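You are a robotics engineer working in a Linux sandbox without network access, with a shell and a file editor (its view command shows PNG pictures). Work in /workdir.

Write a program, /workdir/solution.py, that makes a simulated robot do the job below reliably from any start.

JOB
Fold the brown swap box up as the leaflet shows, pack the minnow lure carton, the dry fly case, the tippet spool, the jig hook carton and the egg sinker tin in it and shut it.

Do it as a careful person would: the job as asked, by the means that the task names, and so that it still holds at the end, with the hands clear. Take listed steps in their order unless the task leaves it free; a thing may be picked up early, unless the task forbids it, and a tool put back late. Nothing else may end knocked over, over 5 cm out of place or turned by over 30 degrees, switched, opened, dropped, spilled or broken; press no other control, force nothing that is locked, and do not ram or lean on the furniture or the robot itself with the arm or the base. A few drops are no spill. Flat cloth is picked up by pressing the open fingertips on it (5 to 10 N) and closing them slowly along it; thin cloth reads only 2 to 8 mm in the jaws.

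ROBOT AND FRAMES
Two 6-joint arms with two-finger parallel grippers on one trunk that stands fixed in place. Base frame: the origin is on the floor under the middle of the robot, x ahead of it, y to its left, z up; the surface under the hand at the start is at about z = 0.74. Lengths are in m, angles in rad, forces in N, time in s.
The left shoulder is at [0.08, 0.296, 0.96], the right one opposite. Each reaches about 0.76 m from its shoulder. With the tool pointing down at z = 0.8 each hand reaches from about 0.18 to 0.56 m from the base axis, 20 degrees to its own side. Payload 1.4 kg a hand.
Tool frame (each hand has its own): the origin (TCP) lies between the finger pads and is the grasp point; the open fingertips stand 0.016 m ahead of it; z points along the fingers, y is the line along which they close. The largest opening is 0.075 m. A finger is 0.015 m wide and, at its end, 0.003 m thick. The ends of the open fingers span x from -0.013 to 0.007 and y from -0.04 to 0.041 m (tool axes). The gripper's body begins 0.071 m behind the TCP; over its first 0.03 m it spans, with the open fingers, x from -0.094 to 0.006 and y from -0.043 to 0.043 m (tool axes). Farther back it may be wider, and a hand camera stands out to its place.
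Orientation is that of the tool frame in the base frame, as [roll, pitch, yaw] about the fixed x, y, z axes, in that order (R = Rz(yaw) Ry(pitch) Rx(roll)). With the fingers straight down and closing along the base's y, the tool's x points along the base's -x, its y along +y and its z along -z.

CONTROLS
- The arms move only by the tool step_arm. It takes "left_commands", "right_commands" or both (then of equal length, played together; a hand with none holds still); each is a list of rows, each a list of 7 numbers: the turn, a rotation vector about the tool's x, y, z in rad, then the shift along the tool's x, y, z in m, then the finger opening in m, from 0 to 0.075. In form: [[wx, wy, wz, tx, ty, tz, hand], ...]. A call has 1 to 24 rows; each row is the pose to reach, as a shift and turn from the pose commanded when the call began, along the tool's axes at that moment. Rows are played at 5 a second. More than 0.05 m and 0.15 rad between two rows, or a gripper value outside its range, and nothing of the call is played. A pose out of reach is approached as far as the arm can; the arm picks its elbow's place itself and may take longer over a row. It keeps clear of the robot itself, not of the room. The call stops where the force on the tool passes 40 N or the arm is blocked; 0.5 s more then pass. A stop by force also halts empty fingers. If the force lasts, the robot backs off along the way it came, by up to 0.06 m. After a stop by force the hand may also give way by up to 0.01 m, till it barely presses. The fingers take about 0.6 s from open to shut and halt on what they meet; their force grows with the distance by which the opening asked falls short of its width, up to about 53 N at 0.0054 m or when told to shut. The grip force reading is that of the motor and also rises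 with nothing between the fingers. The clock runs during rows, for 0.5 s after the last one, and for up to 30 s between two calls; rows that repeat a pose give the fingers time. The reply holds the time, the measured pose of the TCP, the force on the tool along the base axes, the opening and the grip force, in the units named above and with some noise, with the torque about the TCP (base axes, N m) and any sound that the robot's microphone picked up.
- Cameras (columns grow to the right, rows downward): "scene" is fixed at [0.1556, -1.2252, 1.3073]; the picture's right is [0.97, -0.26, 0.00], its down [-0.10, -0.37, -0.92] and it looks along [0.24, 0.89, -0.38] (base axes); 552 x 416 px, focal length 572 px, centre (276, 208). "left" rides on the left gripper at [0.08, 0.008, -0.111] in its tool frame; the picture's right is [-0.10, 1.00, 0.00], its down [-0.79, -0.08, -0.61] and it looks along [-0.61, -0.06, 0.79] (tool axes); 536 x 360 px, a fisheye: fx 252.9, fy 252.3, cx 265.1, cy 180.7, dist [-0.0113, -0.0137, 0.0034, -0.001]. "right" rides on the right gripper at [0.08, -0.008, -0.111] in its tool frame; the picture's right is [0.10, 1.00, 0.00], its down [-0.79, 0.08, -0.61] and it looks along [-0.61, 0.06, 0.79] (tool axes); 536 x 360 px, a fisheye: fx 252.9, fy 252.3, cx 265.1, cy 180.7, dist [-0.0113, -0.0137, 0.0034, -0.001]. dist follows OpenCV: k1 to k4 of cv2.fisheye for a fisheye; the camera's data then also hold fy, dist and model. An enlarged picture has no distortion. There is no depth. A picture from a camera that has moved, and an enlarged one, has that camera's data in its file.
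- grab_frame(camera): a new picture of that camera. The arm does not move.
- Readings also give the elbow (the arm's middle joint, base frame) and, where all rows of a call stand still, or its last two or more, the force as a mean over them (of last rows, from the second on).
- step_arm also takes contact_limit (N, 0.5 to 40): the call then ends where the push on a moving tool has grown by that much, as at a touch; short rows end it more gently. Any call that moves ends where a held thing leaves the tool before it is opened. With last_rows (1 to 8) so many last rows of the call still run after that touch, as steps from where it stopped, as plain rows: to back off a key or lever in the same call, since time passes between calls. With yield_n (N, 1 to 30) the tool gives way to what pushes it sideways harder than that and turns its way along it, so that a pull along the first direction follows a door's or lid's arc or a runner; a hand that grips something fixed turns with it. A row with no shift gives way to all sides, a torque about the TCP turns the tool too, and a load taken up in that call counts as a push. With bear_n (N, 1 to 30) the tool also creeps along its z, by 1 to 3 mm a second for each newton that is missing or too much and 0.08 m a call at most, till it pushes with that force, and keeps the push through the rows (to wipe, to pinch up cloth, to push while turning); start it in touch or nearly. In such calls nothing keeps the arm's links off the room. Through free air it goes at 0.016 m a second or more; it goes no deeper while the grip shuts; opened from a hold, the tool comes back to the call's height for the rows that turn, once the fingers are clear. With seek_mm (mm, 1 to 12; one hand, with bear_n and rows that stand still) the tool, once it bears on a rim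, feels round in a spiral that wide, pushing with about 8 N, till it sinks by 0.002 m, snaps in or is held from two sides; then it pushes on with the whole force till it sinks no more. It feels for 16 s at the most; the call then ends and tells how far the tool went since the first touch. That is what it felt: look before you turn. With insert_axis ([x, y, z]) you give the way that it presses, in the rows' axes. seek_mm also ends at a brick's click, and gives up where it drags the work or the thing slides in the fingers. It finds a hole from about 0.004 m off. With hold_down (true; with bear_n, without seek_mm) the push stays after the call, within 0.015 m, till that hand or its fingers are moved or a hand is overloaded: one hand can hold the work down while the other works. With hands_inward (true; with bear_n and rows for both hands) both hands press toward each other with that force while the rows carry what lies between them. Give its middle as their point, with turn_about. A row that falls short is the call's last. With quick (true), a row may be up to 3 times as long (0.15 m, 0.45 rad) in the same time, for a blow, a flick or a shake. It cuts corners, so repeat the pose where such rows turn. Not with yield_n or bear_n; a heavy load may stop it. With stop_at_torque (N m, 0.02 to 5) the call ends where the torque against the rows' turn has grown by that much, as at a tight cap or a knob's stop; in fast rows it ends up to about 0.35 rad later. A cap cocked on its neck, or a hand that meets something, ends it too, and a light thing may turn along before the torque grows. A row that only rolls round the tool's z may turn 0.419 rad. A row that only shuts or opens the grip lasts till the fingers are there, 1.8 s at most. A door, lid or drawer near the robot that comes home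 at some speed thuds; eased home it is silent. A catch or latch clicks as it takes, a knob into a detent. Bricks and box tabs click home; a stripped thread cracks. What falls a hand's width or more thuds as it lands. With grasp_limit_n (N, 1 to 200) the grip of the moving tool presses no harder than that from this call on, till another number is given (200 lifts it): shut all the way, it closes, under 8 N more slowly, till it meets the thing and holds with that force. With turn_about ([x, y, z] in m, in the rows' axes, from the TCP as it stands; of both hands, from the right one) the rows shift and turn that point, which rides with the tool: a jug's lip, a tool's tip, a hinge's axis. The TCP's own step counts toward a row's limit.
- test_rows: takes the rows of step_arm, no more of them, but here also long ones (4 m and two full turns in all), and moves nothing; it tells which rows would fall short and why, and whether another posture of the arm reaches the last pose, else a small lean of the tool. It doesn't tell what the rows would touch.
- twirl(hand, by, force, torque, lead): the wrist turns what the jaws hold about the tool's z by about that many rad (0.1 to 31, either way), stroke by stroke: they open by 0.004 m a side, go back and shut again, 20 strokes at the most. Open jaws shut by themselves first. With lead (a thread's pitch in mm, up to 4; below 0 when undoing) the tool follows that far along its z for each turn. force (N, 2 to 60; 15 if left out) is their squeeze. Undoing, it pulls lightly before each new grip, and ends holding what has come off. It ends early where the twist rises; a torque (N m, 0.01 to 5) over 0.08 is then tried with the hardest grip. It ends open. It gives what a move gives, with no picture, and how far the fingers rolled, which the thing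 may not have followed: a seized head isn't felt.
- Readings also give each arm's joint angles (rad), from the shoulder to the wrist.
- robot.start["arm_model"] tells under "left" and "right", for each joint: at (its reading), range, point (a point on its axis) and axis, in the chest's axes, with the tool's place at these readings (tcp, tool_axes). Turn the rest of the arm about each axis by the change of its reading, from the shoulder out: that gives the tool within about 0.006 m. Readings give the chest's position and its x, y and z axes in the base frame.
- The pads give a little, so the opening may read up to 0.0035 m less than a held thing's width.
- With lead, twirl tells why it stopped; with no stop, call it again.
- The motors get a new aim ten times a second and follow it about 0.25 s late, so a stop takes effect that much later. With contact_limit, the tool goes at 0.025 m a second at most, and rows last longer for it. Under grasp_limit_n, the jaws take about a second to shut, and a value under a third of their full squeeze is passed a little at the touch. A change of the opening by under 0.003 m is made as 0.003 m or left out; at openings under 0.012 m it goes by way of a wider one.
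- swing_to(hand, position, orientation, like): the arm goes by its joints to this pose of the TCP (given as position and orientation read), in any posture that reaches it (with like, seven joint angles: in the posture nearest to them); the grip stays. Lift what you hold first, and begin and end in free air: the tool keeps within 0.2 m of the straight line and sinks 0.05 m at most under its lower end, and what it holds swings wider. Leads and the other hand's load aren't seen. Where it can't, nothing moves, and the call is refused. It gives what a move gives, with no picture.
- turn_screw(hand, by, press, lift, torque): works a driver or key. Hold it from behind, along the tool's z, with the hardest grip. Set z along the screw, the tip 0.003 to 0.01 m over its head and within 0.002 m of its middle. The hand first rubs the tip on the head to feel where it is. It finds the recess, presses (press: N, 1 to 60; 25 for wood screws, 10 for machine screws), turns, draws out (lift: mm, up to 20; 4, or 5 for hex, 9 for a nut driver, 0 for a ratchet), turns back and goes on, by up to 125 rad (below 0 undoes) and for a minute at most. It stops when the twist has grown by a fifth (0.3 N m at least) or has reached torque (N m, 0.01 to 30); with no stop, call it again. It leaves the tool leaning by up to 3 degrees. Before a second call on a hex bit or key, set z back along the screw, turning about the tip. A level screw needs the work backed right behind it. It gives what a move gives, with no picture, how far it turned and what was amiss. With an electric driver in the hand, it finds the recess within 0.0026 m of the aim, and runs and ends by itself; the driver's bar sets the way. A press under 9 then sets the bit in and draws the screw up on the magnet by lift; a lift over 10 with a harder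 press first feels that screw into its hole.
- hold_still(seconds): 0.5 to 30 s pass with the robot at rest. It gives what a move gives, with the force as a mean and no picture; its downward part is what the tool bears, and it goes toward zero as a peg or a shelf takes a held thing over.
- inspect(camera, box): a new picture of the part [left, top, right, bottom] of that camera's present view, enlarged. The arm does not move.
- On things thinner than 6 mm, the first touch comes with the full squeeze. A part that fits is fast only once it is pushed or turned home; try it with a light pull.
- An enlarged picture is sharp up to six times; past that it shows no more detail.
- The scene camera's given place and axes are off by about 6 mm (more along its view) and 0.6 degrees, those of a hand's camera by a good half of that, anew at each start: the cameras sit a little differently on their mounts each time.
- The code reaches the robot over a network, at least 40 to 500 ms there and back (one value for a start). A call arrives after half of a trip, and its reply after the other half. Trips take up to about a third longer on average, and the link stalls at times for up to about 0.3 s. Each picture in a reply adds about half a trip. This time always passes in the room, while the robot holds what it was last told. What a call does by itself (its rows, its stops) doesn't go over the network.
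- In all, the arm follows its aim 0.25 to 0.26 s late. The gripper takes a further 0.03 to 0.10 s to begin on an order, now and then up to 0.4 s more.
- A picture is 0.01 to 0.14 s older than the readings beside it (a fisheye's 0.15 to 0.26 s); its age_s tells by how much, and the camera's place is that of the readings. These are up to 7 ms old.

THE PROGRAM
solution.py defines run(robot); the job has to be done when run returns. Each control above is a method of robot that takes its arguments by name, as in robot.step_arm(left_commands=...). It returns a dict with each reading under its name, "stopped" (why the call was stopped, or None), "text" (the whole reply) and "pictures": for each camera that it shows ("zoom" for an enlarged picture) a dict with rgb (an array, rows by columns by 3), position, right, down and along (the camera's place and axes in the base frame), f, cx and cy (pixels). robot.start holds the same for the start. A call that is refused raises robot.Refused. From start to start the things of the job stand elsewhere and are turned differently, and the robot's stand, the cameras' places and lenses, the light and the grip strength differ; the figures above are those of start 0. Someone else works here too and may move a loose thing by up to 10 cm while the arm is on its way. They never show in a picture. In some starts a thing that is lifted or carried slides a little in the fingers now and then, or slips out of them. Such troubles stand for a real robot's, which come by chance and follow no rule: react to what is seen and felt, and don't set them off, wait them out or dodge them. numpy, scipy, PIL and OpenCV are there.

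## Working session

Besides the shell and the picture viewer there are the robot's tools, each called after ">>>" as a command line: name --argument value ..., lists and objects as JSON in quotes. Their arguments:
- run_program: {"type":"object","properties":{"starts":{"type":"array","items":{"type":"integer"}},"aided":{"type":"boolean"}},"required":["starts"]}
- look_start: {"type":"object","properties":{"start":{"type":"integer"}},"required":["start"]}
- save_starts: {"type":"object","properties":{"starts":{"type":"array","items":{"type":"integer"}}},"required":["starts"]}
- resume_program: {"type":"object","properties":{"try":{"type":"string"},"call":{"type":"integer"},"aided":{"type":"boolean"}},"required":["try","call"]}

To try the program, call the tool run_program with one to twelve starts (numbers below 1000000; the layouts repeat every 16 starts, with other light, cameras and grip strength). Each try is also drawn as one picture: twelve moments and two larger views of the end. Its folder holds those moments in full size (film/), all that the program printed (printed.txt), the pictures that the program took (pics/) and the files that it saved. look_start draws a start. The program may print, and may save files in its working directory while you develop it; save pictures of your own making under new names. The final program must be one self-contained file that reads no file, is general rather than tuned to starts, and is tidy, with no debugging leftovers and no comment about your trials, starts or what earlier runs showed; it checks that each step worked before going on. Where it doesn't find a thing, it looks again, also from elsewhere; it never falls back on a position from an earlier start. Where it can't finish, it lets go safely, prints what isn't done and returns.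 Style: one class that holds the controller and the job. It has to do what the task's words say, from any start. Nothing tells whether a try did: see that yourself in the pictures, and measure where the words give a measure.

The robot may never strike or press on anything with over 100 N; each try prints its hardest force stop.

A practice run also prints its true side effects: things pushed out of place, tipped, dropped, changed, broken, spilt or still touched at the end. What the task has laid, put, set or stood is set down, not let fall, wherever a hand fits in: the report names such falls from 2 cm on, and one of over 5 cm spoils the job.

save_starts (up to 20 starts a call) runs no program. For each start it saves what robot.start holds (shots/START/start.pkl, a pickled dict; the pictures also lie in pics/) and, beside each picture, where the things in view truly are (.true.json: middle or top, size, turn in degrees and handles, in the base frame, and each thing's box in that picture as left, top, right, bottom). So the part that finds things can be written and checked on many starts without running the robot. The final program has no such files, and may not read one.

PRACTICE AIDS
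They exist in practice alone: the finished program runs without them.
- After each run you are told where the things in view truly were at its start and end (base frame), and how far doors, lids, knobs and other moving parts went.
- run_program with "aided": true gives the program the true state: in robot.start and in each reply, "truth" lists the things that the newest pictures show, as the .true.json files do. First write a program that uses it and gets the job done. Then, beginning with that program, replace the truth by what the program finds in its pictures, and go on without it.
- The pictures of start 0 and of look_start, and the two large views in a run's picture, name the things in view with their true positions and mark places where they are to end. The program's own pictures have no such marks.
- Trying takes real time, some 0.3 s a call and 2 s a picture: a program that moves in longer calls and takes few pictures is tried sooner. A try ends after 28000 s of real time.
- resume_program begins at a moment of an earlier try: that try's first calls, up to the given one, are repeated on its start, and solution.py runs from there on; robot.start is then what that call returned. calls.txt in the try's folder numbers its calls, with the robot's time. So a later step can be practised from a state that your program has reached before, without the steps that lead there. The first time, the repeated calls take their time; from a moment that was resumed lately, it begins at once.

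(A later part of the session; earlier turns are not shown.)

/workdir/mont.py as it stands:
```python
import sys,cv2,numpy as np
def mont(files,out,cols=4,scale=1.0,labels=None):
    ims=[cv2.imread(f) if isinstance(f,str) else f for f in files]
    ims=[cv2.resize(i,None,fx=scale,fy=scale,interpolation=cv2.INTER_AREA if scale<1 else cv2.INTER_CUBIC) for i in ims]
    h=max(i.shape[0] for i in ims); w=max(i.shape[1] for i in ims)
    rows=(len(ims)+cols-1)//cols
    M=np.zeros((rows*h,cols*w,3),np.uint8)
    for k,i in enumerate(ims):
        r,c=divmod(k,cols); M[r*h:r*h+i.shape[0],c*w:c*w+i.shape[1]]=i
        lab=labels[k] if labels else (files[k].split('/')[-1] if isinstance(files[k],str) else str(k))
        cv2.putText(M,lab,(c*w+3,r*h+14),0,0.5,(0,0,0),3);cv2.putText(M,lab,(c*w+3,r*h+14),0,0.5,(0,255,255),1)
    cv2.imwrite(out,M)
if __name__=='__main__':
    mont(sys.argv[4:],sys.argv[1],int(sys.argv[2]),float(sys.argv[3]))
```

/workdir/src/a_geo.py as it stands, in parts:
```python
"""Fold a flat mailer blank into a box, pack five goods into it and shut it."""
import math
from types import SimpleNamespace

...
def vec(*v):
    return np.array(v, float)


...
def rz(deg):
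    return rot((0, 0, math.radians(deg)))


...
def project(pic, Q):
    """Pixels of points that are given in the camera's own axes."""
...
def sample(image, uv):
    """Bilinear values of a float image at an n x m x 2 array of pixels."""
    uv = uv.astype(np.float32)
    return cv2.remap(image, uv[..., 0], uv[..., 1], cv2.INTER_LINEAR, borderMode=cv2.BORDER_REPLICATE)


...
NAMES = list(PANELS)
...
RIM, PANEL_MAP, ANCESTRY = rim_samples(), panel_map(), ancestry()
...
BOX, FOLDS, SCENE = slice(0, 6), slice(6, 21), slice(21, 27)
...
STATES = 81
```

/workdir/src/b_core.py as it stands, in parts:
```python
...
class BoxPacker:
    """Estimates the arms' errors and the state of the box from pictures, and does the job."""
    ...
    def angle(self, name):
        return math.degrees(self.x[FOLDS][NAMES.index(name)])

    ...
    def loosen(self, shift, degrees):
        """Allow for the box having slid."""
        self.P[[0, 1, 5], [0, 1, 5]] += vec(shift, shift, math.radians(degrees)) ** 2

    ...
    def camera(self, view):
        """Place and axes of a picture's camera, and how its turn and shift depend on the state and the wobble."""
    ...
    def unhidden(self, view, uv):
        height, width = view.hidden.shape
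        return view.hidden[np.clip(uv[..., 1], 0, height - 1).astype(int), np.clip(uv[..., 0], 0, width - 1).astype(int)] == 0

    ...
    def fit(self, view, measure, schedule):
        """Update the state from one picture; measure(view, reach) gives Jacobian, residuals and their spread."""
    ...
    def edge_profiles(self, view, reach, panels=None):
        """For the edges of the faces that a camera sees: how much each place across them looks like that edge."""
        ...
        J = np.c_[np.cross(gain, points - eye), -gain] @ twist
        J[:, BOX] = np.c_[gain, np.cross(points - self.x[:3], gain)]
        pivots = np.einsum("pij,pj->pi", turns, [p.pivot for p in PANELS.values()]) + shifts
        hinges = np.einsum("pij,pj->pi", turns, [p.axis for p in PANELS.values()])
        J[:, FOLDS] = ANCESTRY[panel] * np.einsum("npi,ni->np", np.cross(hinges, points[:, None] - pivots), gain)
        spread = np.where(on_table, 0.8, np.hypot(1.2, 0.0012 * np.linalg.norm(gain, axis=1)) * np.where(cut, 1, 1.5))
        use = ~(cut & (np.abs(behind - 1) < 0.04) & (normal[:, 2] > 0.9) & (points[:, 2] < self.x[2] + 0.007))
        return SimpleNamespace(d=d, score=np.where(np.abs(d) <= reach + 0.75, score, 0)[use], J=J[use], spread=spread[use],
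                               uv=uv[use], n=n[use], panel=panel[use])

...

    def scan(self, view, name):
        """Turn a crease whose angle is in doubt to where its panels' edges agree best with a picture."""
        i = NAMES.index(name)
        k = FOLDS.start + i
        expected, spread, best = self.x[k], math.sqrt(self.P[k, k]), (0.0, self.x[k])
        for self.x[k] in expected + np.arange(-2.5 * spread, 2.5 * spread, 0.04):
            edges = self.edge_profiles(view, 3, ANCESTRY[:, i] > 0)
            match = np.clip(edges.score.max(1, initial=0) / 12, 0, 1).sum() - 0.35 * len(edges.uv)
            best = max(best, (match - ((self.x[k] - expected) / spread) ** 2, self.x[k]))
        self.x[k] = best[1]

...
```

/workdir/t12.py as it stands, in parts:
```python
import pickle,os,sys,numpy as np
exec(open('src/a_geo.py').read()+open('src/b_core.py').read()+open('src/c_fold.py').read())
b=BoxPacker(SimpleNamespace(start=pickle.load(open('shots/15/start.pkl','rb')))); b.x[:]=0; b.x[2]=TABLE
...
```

```bash
cd /workdir && for f in e13 e14 e15 e16 e17 e18; do echo "== $f"; cat exp/$f.py; done
```

```text
== e13
def look(b, h, *a):
    b.loosen(.002, 1); b.fit_box(b.shoot(h))
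def main(b):
    h = 'right'
    for k in ('sideN', 'fearN', 'bearN'): b.expect(k, b.angle(k), 3)
    b.move(h, pose(b.world((.1, -.05, .1)), lean(0, 0, -90), OPEN)); look(b, h)
    c = b.crease('sideF', -.045); R = axes(-UP, c.out) @ ry(10)
    b.reach(h, pose(c.point + .012 * c.out + .03 * UP, R, OPEN)); look(b, h)
    b.pinch(h, 'sideF', -.045, .043, 1, 0, 22, pitch=10, inset=.025); b.expect('sideF', 6, 5); look(b, h)
    b.pinch(h, 'sideF', -.045, .043, 1, b.angle('sideF'), 40, pitch=10, inset=.025); b.expect('sideF', 15, 8); look(b, h); b.mark('pinched')
== e14
def main(b):
    h = 'right'
    b.expect('sideF', 0, .1)
    b.pinch(h, 'sideF', -.055, .043, 1, 0, 26); look(b, h, sideF=(6, 5)); b.mark('p1')
    b.pinch(h, 'sideF', -.055, .043, 1, b.angle('sideF'), 42); look(b, h, sideF=(14, 8)); b.mark('p2')
== e15
def main(b):
    h = 'right'
    b.move(h, pose(gap=0), pose(gap=0), pose(gap=0), grasp_limit_n=200)
    R = lean(0, 0, -90); c = b.crease('sideF', -.055); th = b.angle('sideF')
    p0 = b.touch(c, .043, R, th, 0).p + .007 * c.out
    b.move(h, pose(p0 + .05 * UP, R, 0), pose(p0 + .01 * UP)); b.move(h, pose(p0), b.touch(c, .043, R, th, 1.5), step=.004)
    for top, F in ((45, 2.5), (80, 3), (135, 4), (145, 8)):
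        R = lean(0, 0 if top < 50 else 10, -90)
        b.move(h, *[b.touch(c, .043, R, a, F) for a in np.linspace(th, top, 6)[1:]], step=.003); th = top; b.probe(h, 'th%d' % top)
    b.move(h, b.touch(c, .043, R, 110, 2), b.touch(c, .043, R, 80, 0), b.touch(c, .043, R, 60, 0), step=.005); b.move(h, pose(b.tool(h)[0] + .06 * UP))
    look(b, h, sideF=(60, 20), fearF=(-3, 4), bearF=(-3, 4)); b.mark('far')
    if b.angle('sideF') < 60: return
    b.fold_ear(h, 'bearF', lean(80, 30, 80), 160, 6); look(b, h, bearF=(65, 25), sideF=(b.angle('sideF'), 3))
    b.move(h, pose(b.world((-.06, -.15, .1)), lean(45, 10, -30)))
    b.fold_ear(h, 'bearN', lean(85, 30, 85), 160); look(b, h, bearN=(65, 25), sideN=(b.angle('sideN'), 3)); b.mark('bears')
    b.move(h, pose(b.world((-.03, -.15, .1))))
    b.unhold('left'); b.move('left', pose(b.world((0, .16, .12))))
    b.hold(h, (0, -.045), lean(75, 35, 75), 20); h = 'left'
    b.move(h, pose(b.world((.1, .14, .1)), lean(-40, 30, -40))); look(b, h)
    b.fold_ear(h, 'fearF', lean(-80, 35, -80), 160); look(b, h, fearF=(65, 25), sideF=(b.angle('sideF'), 3))
    b.move(h, pose(b.world((-.08, .16, .1))))
    b.fold_ear(h, 'fearN', lean(-85, 35, -85), 160); look(b, h, fearN=(65, 25), sideN=(b.angle('sideN'), 3)); b.snap('ears'); b.mark('fears')
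== e16
def main(b):
    h = 'right'
    b.move(h, pose(b.world((-.03, -.15, .1))))
    b.unhold('left'); b.move('left', pose(b.world((0, .16, .12))))
    b.hold(h, (0, -.045), lean(75, 35, 75), 20); h = 'left'
    b.move(h, pose(b.world((.1, .14, .1)), lean(-50, 30, -50))); look(b, h)
    b.fold_ear(h, 'fearF'); look(b, h, fearF=(65, 25), sideF=(b.angle('sideF'), 3))
    b.move(h, pose(b.world((-.08, .16, .1))))
    b.fold_ear(h, 'fearN'); look(b, h, fearN=(65, 25), sideN=(b.angle('sideN'), 3)); b.snap('ears')
    b.move(h, pose(b.world((-.05, .3, .17)), lean(-60, 20, -20))); b.unhold('right'); b.mark('fears')
    h = 'right'
    b.move(h, pose(b.world((-.025, .1, .11)), DOWN, OPEN)); look(b, h)
    b.pinch(h, 'inner', -.025, .042, 1, 0, 35); look(b, h, inner=(8, 6), top=(2, 2))
    b.pinch(h, 'inner', -.025, .042, 1, b.angle('inner') + b.angle('top'), 55); look(b, h, inner=(12, 8), top=(5, 3)); b.snap('pinched')
    b.move(h, pose(b.world((0, -.03, .12)), gap=0))
    b.hold(h, (0, -.035), lean(75, 35, 75), 24); b.mark('ready')
    h = 'left'
    b.move(h, pose(b.world((0, .185, .08)), rx(-45) @ DOWN, 0)); look(b, h)
    b.roll_front(h); b.snap('end'); b.mark('front')
== e17
def main(b):
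    h = 'right'
    R = lean(0, 10, -90); c = b.crease('sideF', -.055)
    for F, wait in ((8, 30), (8, 90), (14, 0), (14, 60)):
        th = b.angle('sideF') - 15
        p0 = b.touch(c, .043, R, th, 0).p
        b.move(h, pose(p0 + .04 * UP, R, 0), pose(p0), step=.01)
        b.move(h, *[b.touch(c, .043, R, a, 4, .008) for a in np.linspace(th, 135, 8)[1:]], b.touch(c, .043, R, 145, F, .008), step=.003); b.probe(h, 'top')
        for _ in range(wait // 30): b.robot.hold_still(seconds=30)
        if wait: b.probe(h, 'waited')
        b.move(h, b.touch(c, .043, R, 125, 2), b.touch(c, .043, R, 95, 0), b.touch(c, .043, R, 75, 0), step=.005); b.move(h, pose(b.tool(h)[0] + .06 * UP))
        look(b, h, sideF=(85, 8), fearF=(-8, 6), bearF=(-8, 6)); b.angles('REST'); b.mark('far%d_%d' % (F, wait))
== e18
def main(b):
    h = 'right'
    b.move(h, pose(b.world((0, -.16, .1)), lean(45, 15, 0)))
    b.overfold(h, 'sideN', -.055); look(b, h, sideN=(85, 8), fearN=(-15, 8), bearN=(-15, 8)); b.angles('REST'); b.mark('sides')
    b.fold_ear(h, 'bearN'); look(b, h, bearN=(80, 15), sideN=(b.angle('sideN'), 3))
    b.move(h, pose(b.world((.03, -.15, .1))))
    b.fold_ear(h, 'bearF'); look(b, h, bearF=(80, 15), sideF=(b.angle('sideF'), 3)); b.angles('REST')
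    b.move(h, pose(b.world((-.03, -.15, .1))))
    b.unhold('left'); b.move('left', pose(b.world((0, .16, .12))))
    b.hold(h, (0, -.045), lean(75, 35, 75), 20); h = 'left'
    b.move(h, pose(b.world((.1, .14, .1)), lean(-50, 30, -50))); look(b, h)
    b.fold_ear(h, 'fearF'); look(b, h, fearF=(80, 15), sideF=(b.angle('sideF'), 3)); b.angles('REST')
    b.square_side(h, 'sideF', .05); b.snap('sqF')
    b.move(h, pose(b.world((-.08, .16, .1))))
    b.fold_ear(h, 'fearN'); look(b, h, fearN=(80, 15), sideN=(b.angle('sideN'), 3)); b.angles('REST')
    b.square_side(h, 'sideN', .05); b.snap('ears')
    b.move(h, pose(b.world((-.05, .3, .17)), lean(-60, 20, -20))); b.unhold('right'); b.mark('fears')
    h = 'right'
    b.move(h, pose(b.world((-.025, .1, .11)), DOWN, OPEN)); look(b, h, sideN=(87, 3), sideF=(87, 3))
    b.pinch(h, 'inner', -.025, .042, 1, 0, 35); look(b, h, inner=(0, 1), top=(8, 6))
    b.pinch(h, 'inner', -.025, .042, 1, b.angle('inner') + b.angle('top'), 55); look(b, h, inner=(0, 1), top=(12, 8)); b.snap('pinched')
    b.move(h, pose(b.world((0, -.03, .12)), gap=0))
    b.hold(h, (0, -.035), lean(75, 35, 75), 24); b.mark('ready')
    h = 'left'
    b.move(h, pose(b.world((0, .185, .08)), rx(-45) @ DOWN, 0)); look(b, h)
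    b.roll_front(h); b.snap('end'); b.mark('front')
```

View /workdir/start0/pics/000_scene.png

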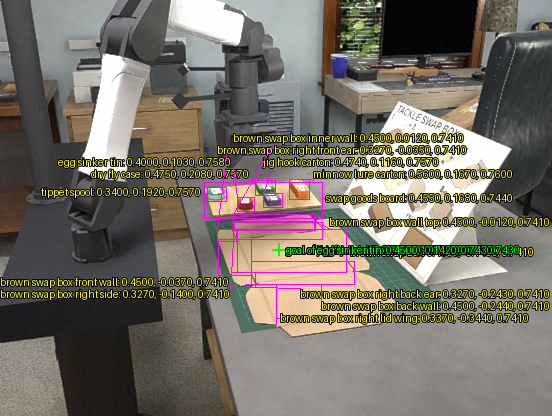

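```bash
cd /workdir && cut -c1-170 runs/039_start15/log.txt | grep -v clearance | sed 's/  */ /g' | head -50; echo; grep -E "FINE|TEXT" runs/042_start15/log.txt | cut -c1-170 | sed 's/  */ /g'
```

```text
 > 438 [ 4. 81. 73.] miss [ 4. -2. -4.] ff [-0.1 -2. 0. ] F [-4.7 4.1 -0.7] gap 0.0 39.1
 > 439 [ 1. 74. 77.] miss [ 1. -4. -0.] ff [-0.7 -2.5 0.3] F [-5.1 3.6 0.2] gap 0.0 38.6
 > 440 [-0. 69. 79.] miss [-0. -3. 3.] ff [-0.9 -2.8 -0.3] F [-2.5 4.3 1.7] gap 0.004 0.0
 t front 91 inner 8 fearF 90 sideF 90 bearN 85 fearN 90 sideN 90 top 10 ([0.424, -0.103, 0.741], 176.0, 0)
 > 442 [ 0. 65. 78.] miss [ 0. -2. 4.] ff [-0.9 -3.3 -1.9] F [2.5 2.5 1.3] gap 0.0108 0.0
 > 443 [-0. 60. 76.] miss [-0. -2. 5.] ff [-0.8 -2.6 -3.3] F [-5.7 5.7 5.6] gap 0.0223 0.2
 > 444 [-0. 56. 70.] miss [-0. -2. 3.] ff [-0.6 -2. -4.8] F [3.2 1.7 5.8] gap 0.0353 0.8
 t front 91 inner 13 fearF 93 sideF 89 bearN 85 fearN 92 sideN 90 top 28 ([0.424, -0.103, 0.741], 176.0, 0)
 > 446 [ 1. 53. 65.] miss [ 1. -0. 2.] ff [-0.5 -1. -5.7] F [1.4 0.7 8.5] gap 0.0497 1.5
 > 447 [-0. 48. 58.] miss [-1. -2. -0.] ff [-0.1 -2. -6. ] F [-4.4 4.6 6.5] gap 0.0468 0.6
 > 448 [-0. 44. 48.] miss [-1. -3. -5.] ff [-0.2 -4. -5.9] F [-4.7 6.2 4.4] gap 0.0407 0.0
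 t front 91 inner 10 fearF 93 sideF 89 bearN 85 fearN 92 sideN 90 top 74 ([0.424, -0.103, 0.741], 176.0, 0)
 > 450 [-0. 41. 45.] miss [-1. -4. -3.] ff [-0.3 -4. -5.2] F [-8.3 10.4 5.1] gap 0.0407 0.7
 > 451 [ 0. 40. 43.] miss [-0. -5. 1.] ff [-0.4 -4. -4.7] F [-5.5 7. 4.3] gap 0.0407 0.4
 > 452 [ 0. 40. 37.] miss [-0. -5. 2.] ff [-0.3 -4. -5.9] F [-2.2 5.5 5.4] gap 0.0407 0.0
 t front 91 inner 10 fearF 92 sideF 89 bearN 85 fearN 92 sideN 90 top 91 ([0.424, -0.103, 0.741], 176.0, 0)
 > 454 [-0. 42. 33.] miss [-0. -5. 3.] ff [-0.3 -4. -7.2] F [-5.6 7.3 6.8] gap 0.0378 0.7
 > 455 [-0. 42. 26.] miss [-0. -5. 1.] ff [-0.2 -3. -8.7] F [-3. 4.2 7.7] gap 0.0371 6.3
# 456 STOP stopped in row 1 (left hand): the held thing left the tool; the commanded pose is now the 
 > 456 [ 1. 47. 24.] miss [0. 0. 0.] ff [-0.1 -2. -9.9] F [ 1.1 -2.2 1.9] gap 0.0342 1.7
 t front 89 inner 33 fearF 90 sideF 90 bearN 85 fearN 90 sideN 90 top 96 ([0.424, -0.102, 0.742], 176.0, 0)
# 458 STOP stopped in row 3 (left hand): the force on the tool passed its limit at 40 N (the readings
 > 458 [-2. 49. 1.] miss [0. 0. 0.] ff [ -0. -1. -10.9] F [ 4.9 -3.7 0.9] gap 0.0306 2.8
 > 459 [-2. 51. -0.] miss [ -2. -3. -16.] ff [ -0. -1. -10.9] F [-4.9 3.9 6.3] gap 0.0306 9.2
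 > 460 [-2. 51. 1.] miss [ -2. -4. -13.] ff [-0.1 -1. -8.2] F [-4.2 7.5 5.1] gap 0.0302 24.2
 t front 88 inner 52 fearF 90 sideF 90 bearN 85 fearN 90 sideN 90 top 97 ([0.423, -0.102, 0.742], 176.0, 0)
 > 462 [-2. 55. 1.] miss [ -2. -4. -13.] ff [-0.1 -1. -6. ] F [-2.2 1.5 0.8] gap 0.0245 12.1
 > 463 [-0. 57. 2.] miss [ -0. -4. -11.] ff [-0.1 -1. -3.8] F [ 5.1 -3.4 0.1] gap 0.0238 22.4
# 464 squeeze30 left t 898.8 tip [ 1.2 73.2 3.8] miss [ 1.2 0.3 -9.3] [-0.6 0.3 -0.2] F [10.3 -7.7 -2.8] gap 0.0209 grip 28.2
 squeeze30 front 88 inner 78 fearF 90 sideF 90 bearN 85 fearN 90 sideN 90 top 86 ([0.425, -0.101, 0.743], 176.0, 1)
# 466 squeeze left t 900.7 tip [ 3.2 79. 9.3] miss [ 3.6 5.9 -3.9] [ 1.8 -1. -0.5] F [ 6.1 -3. -2.6] gap 0.0086 grip 51.0
 squeeze back 2 front 90 inner 109 fearF 90 sideF 90 bearN 85 fearN 90 sideN 91 top 71 ([0.427, -0.099, 0.747], 176.0, 2)
# 468 opened left t 902.0 tip [-0.2 76.6 8.9] miss [-0. 3.8 -4.2] [0.6 0.1 0.4] F [-5. 2.2 -1.1] gap 0.0306 grip 0.0
 opened back 1 front 90 inner 108 fearF 90 sideF 90 bearN 85 fearN 90 sideN 90 top 70 ([0.427, -0.099, 0.743], 176.0, 1)
 end back 1 front 90 inner 108 fearF 90 sideF 90 bearN 85 fearN 90 sideN 90 top 70 ([0.427, -0.099, 0.743], 176.0, 1)
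MARK front 472 904.5

 FINE sq0 [89.7, 77.1, 103.4, 89.6] gap 0.0086 50.9 [-4. 77. 2.] [-0.3 -7.4 -4.2]
 FINE held0 [89.7, 77.1, 103.4, 89.6] gap 0.0086 50.7 [-4. 77. 2.] [-0.3 -7.4 -4.2]
 FINE lim35 [89.7, 77.3, 103.2, 89.6] gap 0.0086 31.1 [-4. 77. 1.] [-0.3 -7.2 -4.2]
 FINE lim25 [89.7, 77.5, 103.0, 89.6] gap 0.0086 25.8 [-4. 78. 1.] [-0.2 -7.3 -4.2]
 FINE open0 [89.5, 77.9, 101.0, 89.5] gap 0.0205 0.2 [-4. 80. 3.] [ 0.1 -7.1 -4.1]
# 484 TEXT ['heard: click, click']
 FINE sq5 [90.6, 80.1, 100.6, 89.9] gap 0.0086 51.4 [-4. 78. 4.] [ 4. -6.6 -4.2]
 FINE held5 [90.6, 80.1, 100.6, 89.9] gap 0.0086 50.9 [-4. 78. 4.] [ 4. -6.6 -4.2]
 FINE lim35 [90.6, 80.2, 100.4, 89.9] gap 0.0094 32.0 [-5. 75. 0.] [ 3.8 -6.4 -4.1]
 FINE lim25 [90.6, 80.3, 100.3, 89.9] gap 0.0094 26.0 [-5. 75. -1.] [ 3.8 -6.3 -4.1]
 FINE open5 [89.4, 79.0, 99.9, 89.5] gap 0.0205 0.1 [-1. 78. 3.] [-0.2 -7.7 -4.2]
 FINE sq10 [90.6, 81.2, 99.4, 89.9] gap 0.0094 50.8 [ 1. 77. 10.] [ 7.5 -6.9 -5.2]
 FINE held10 [90.6, 81.2, 99.4, 89.9] gap 0.0094 50.7 [ 1. 77. 10.] [ 7.5 -6.9 -5.2]
 FINE lim35 [90.6, 81.5, 99.1, 90.0] gap 0.0104 32.3 [-1. 68. -0.] [ 5.9 -6.5 -4.6]
 FINE lim25 [90.6, 81.5, 99.1, 90.0] gap 0.0104 25.9 [-1. 68. -0.] [ 5.9 -6.5 -4.6]
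 FINE open10 [89.4, 80.3, 98.6, 89.5] gap 0.0198 0.4 [-3. 75. 3.] [-0.4 -7.5 -4.3]
 FINE end [89.4, 80.3, 98.6, 89.5] gap 0.0194 0.1 [-2. 81. 64.] [ 1.2 -14.6 -0.2]
```

```bash
cd /workdir && python3 - <<'E'
s=open('src/b_core.py').read()
s=s.replace('''                               uv=uv[use], n=n[use], panel=panel[use])''','''                               uv=uv[use], n=n[use], points=points[use], outline=np.isinf(behind)[use])''')
a=s.index('    def scan(self, view, name):')
s=s[:a]+'''    def likely_places(self, views, span, doubtful):
        """Places of the box, up to a span from the estimate, at which its outline best parts card colour from others."""
        shifts, turns = np.arange(-span, span + 0.001, 0.004), np.arange(-250 * min(span, 0.12), 250 * min(span, 0.12) + 1, 2)
        grid = np.stack([*np.meshgrid(shifts, shifts, indexing="ij"), np.zeros((len(shifts),) * 2)], -1).reshape(-1, 1, 3)
        score, origin = np.zeros((len(turns), len(grid))), self.x[:3]
        for view in views:
            edges, (eye, axes, _) = self.edge_profiles(view, 1, ~ANCESTRY[:, doubtful].any(1)), self.camera(view)
            points, n = edges.points[edges.outline][::2], edges.n[edges.outline][::2]
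            if len(points) > 5:
                width = 0.003 * view.pic["f"] / np.linalg.norm(points - eye, axis=1)[:, None]
                smooth = cv2.GaussianBlur(view.rgb, (0, 0), 0.5 * width.mean())
                warmth = smooth @ np.float32([1.5, -1, -0.5]) / (smooth.sum(2) + 30)
                for k, turn in enumerate(turns):
                    uv = project(view.pic, ((points - origin) @ rz(turn).T + origin - eye + grid) @ axes)
                    contrast = sample(warmth, uv - width * n) - sample(warmth, uv + width * n)
                    score[k] += (np.clip(contrast / 0.12, -1, 1) * self.unhidden(view, uv)).sum(1)
        score = (score - 100 * np.linalg.norm(grid[:, 0], axis=1) - 0.2 * np.abs(turns)[:, None]).reshape(len(turns), len(shifts), -1)
        peaks = np.argwhere(score == ndimage.maximum_filter(score, 5))
        peaks = sorted(peaks, key=lambda peak: -score[tuple(peak)])[:3]
        return [self.x[[0, 1, 5]] + (shifts[i], shifts[j], math.radians(turns[k])) for k, i, j in peaks]

    def scan(self, views, names):
        """Turn creases whose angles are in doubt to where their panels' edges agree best with the pictures."""
        folds = [NAMES.index(name) for name in names]
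        k = FOLDS.start + np.array(folds)
        expected, spread, best = self.x[k], np.sqrt(np.diag(self.P)[k]), (-np.inf, tuple(self.x[k]))
        ranges = [np.arange(max(-0.6, e - 2.5 * s), min(2.0, e + 2.5 * s), 0.04 * len(k)) for e, s in zip(expected, spread)]
        for angles in itertools.product(*ranges):
            self.x[k], match = angles, 0
            for view in views:
                edges = self.edge_profiles(view, 3 * len(k), ANCESTRY[:, folds].any(1))
                match += np.clip(edges.score.max(1, initial=0) / 12, 0, 1).sum() - 0.35 * len(edges.uv)
            best = max(best, (match - (((angles - expected) / spread) ** 2).sum(), angles))
        self.x[k] = best[1]

    def fit_box(self, view, least=0.5):
        """Fit the box in a picture; keep the result only if enough of its edges agree. Tells how many did, of how many."""
        x, P = self.x.copy(), self.P.copy()
        J = self.edge_profiles(view, 1).J[:, :STATES]
        if len(J) < 30:
            return vec(0, 0)
        J[:, FOLDS] = 0
        doubt = np.sqrt(np.einsum("ni,ij,nj->n", J, P, J)).mean()
        residuals = self.fit(view, self.box_edges, [r for r in (24, 14, 8) if r < 4 * doubt + 5] + [4, 2.5, 2.5])
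        count = vec((np.abs(residuals) < view.edges.spread[view.good]).sum(), len(view.good))
        if count[0] < least * count[1]:
            self.x, self.P = x, P
        return count

    def match(self, views, span):
        """Find the box, and its creases that are in doubt, in some pictures. Tells the share of its edges that agree."""
        x, P, best = self.x.copy(), self.P.copy(), (0, self.x.copy(), self.P.copy())
        doubtful = np.diag(P)[FOLDS] > math.radians(4) ** 2
        names = [name for name, doubt in zip(NAMES, doubtful) if doubt]
        pair = [name for name in names if name in ("back", "lid")]
        for place in self.likely_places(views, span, doubtful):
            self.x, self.P, count = x.copy(), P.copy(), vec(0, 0)
            self.x[[0, 1, 5]] = place
            for group in [pair] * bool(pair) + [[name] for name in names if name not in pair]:
                self.scan(views, group)
            for view in views:
                self.loosen(0.002, 1)
                count += self.fit_box(view)
            if count[0] / max(count[1], 60) > best[0]:
                best = count[0] / max(count[1], 60), self.x, self.P
            if best[0] > 0.8:
                break
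        self.x, self.P = best[1:] if best[0] > 0.6 else (x, P)
        return best[0]
'''
open('src/b_core.py','w').write(s)
s=open('src/a_geo.py').read()
s=s.replace("import math\n","import itertools\nimport math\n")
open('src/a_geo.py','w').write(s)
E
cat > t13.py <<'E'
import glob,pickle,sys,time
exec(''.join(open(f).read() for f in sorted(glob.glob('src/*.py'))))
TN = {'front wall': 'front', 'wall top': 'top', 'inner wall': 'inner', 'back wall': 'back', 'lid': 'lid', 'lid flap': 'flap'}
for _a, _k in (('right', 'N'), ('left', 'F')):
    TN.update({_a + ' side': 'side' + _k, _a + ' front ear': 'fear' + _k, _a + ' back ear': 'bear' + _k, _a + ' lid wing': 'wing' + _k})
def load(f):
    d=pickle.load(open(f,'rb')); b=BoxPacker.__new__(BoxPacker); b.x=d['x'].copy(); b.P=d['P'].copy(); b.arms=d['arms']
    v=SimpleNamespace(**d['view']); v.rgb=v.pic['rgb'].astype(np.float32); v.wobble=np.zeros(6)
    T={TN[k]:t['now'] for k,t in d['truth'].items() if k in TN and t['n']==d['n']}
    return b,v,T
if __name__=='__main__':
  rng=np.random.default_rng(0)
  for f in sorted(glob.glob('runs/0[34]*/v_*.pkl'))[::int(sys.argv[1])]:
    b,v,T=load(f); t=time.time(); s0=b.match([v],.016); x0=b.x.copy(); t1=time.time()-t
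    err={k:round(b.angle(k)-a) for k,a in T.items() if abs(b.angle(k)-a)>4}
    out=[]
    for span in (.016,.11):
        b,v,T=load(f); b.x[[0,1,5]]=x0[[0,1,5]]+rng.uniform(-.8,.8,3)*(span,span,math.radians(200*span)); t=time.time()
        s=b.match([v],span); out+=[round(s,2),((b.x[:2]-x0[:2])*1e3).round(),round(time.time()-t,1)]
    print(f[5:8],f[17:-4],round(s0,2),round(t1,1),err,*out)
E
ls runs/0[34]*/v_*.pkl | wc -l; python3 t13.py 2
```

```text
65
030 v_0292_right 0.88 0.1 {} 0.75 [ 2. -1.] 0.2 0.15 [-85.  55.] 0.5
030 v_0312_right 0.87 0.2 {} 0.88 [0. 0.] 0.2 0.87 [-0. -0.] 0.5
031 v_0323_left 0.96 0.1 {} 0.96 [ 0. -0.] 0.1 0.96 [0. 1.] 0.5
031 v_0338_left 0.88 0.1 {'fearN': -4} 0.88 [-0.  0.] 0.2 0.89 [0. 0.] 0.5
031 v_0361_right 0.79 0.1 {'inner': 6} 0.78 [0. 0.] 0.1 0.8 [-1.  0.] 0.4
031 v_0385_left 0.88 0.1 {'top': -7, 'inner': 9} 0.87 [-0.  0.] 0.0 0.88 [0. 0.] 0.4
032 v_0316_right 0.5 0.2 {'fearF': -7, 'bearF': -7} 0.8 [-1. -0.] 0.1 0.8 [-2.  0.] 0.5
032 v_0337_right 0.77 0.1 {'sideN': -4, 'sideF': -7, 'fearF': 14, 'bearF': 27} 0.96 [-1.  1.] 0.1 0.8 [ 1. -1.] 0.4
033 v_0356_right 0.82 0.1 {'sideF': -5} 0.82 [-0.  0.] 0.1 0.83 [-0.  0.] 0.7
033 v_0375_left 0.87 0.1 {'bearF': 123} 0.87 [ 0. -0.] 0.1 0.87 [-0.  0.] 0.6
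033 v_0396_left 0.76 0.1 {'fearN': -6, 'sideF': -11, 'bearF': 94} 0.76 [-0. -0.] 0.1 0.77 [-0.  0.] 0.7
033 v_0416_right 0.74 0.1 {'fearN': -6} 0.75 [-0.  0.] 0.1 0.76 [0. 0.] 0.4
033 v_0439_left 0.81 0.0 {'fearN': -5, 'bearF': 98} 0.82 [-0.  0.] 0.0 0.82 [ 0. -0.] 0.3
034 v_0365_right 0.85 0.1 {'bearF': -8} 0.85 [0. 0.] 0.1 0.85 [ 0. -0.] 0.4
034 v_0383_left 0.97 0.1 {} 0.96 [-0.  1.] 0.1 0.33 [ 76. -68.] 0.6
034 v_0402_right 0.87 0.1 {'fearF': -5} 0.87 [0. 1.] 0.1 0.86 [-0. -0.] 0.4
035 v_0406_left 0.92 0.1 {} 0.92 [0. 0.] 0.1 0.92 [0. 0.] 0.5
035 v_0420_right 0.84 0.1 {'fearN': -6, 'fearF': -4} 0.84 [ 0. -0.] 0.1 0.84 [0. 0.] 0.3
036 v_0420_right 0.91 0.1 {'fearN': -6, 'fearF': -4} 0.92 [0. 0.] 0.1 0.91 [0. 0.] 0.3
037 v_0420_right 0.9 0.1 {'fearN': -6, 'fearF': -4} 0.9 [0. 0.] 0.1 0.9 [-0.  0.] 0.4
040 v_0475_left 0.95 0.0 {'sideN': -9, 'fearN': -8} 0.96 [-0.  0.] 0.1 0.96 [-0. -0.] 0.2
043 v_0539_scene 0.4 0.3 {'sideN': -9, 'fearN': -8, 'back': 55} 0.52 [10. -7.] 0.3 0.64 [31.  3.] 1.1
043 v_0561_scene 0.5 0.3 {'sideN': -9, 'fearN': -8, 'back': 55} 0.41 [8. 2.] 0.3 0.49 [-15.  56.] 0.6
044 v_0516_left 0.97 0.1 {} 0.97 [-0. -0.] 0.1 0.58 [17. 61.] 0.5
044 v_0539_scene 0.54 0.4 {'lid': -46} 0.57 [-2. 10.] 0.3 0.54 [ 57. -15.] 1.0
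044 v_0561_scene 0.32 0.3 {'wingF': 85} 0.24 [-13.  -3.] 0.1 0.28 [ 27. -40.] 0.6
045 v_0515_left 0.97 0.1 {} 0.97 [-0.  0.] 0.1 0.97 [ 0. -0.] 0.4
045 v_0564_left 0.32 0.2 {} 0.38 [-0. 12.] 0.1 0.2 [-34. -41.] 0.6
046 v_0540_scene 0.82 0.1 {'flap': 10} 0.79 [-0.  1.] 0.1 0.84 [-0. -1.] 0.3
046 v_0562_scene 0.85 0.1 {'flap': 10} 0.87 [-0. -0.] 0.1 0.86 [ 0. -0.] 0.4
047 v_0583_scene 0.89 0.1 {} 0.89 [0. 0.] 0.1 0.89 [0. 0.] 0.5
047 v_0611_scene 0.87 0.1 {'flap': 35} 0.88 [-0. -0.] 0.1 0.87 [-0. -0.] 0.5
049 v_0599_scene 0.92 0.1 {} 0.91 [0. 0.] 0.1 0.92 [-0. -0.] 0.6
```

```bash
cd /workdir && python3 mont.py v/a.png 4 0.55 $(for i in 1 2 3 4 5 7 8 9 10 11 12 14; do echo shots/$i/pics/000_scene.png; done); grep -n "pinch(" exp/e1[012]*.py | cut -c1-150 | head
```

```text
exp/e11.py:6:    pinch(b, h, H, n, s, .043, .029, 19, 76, S=12); cheat(b)
exp/e11b.py:6:    pinch(b, h, H, n, s, .043, .029, 19, 72, S=11); cheat(b)
```

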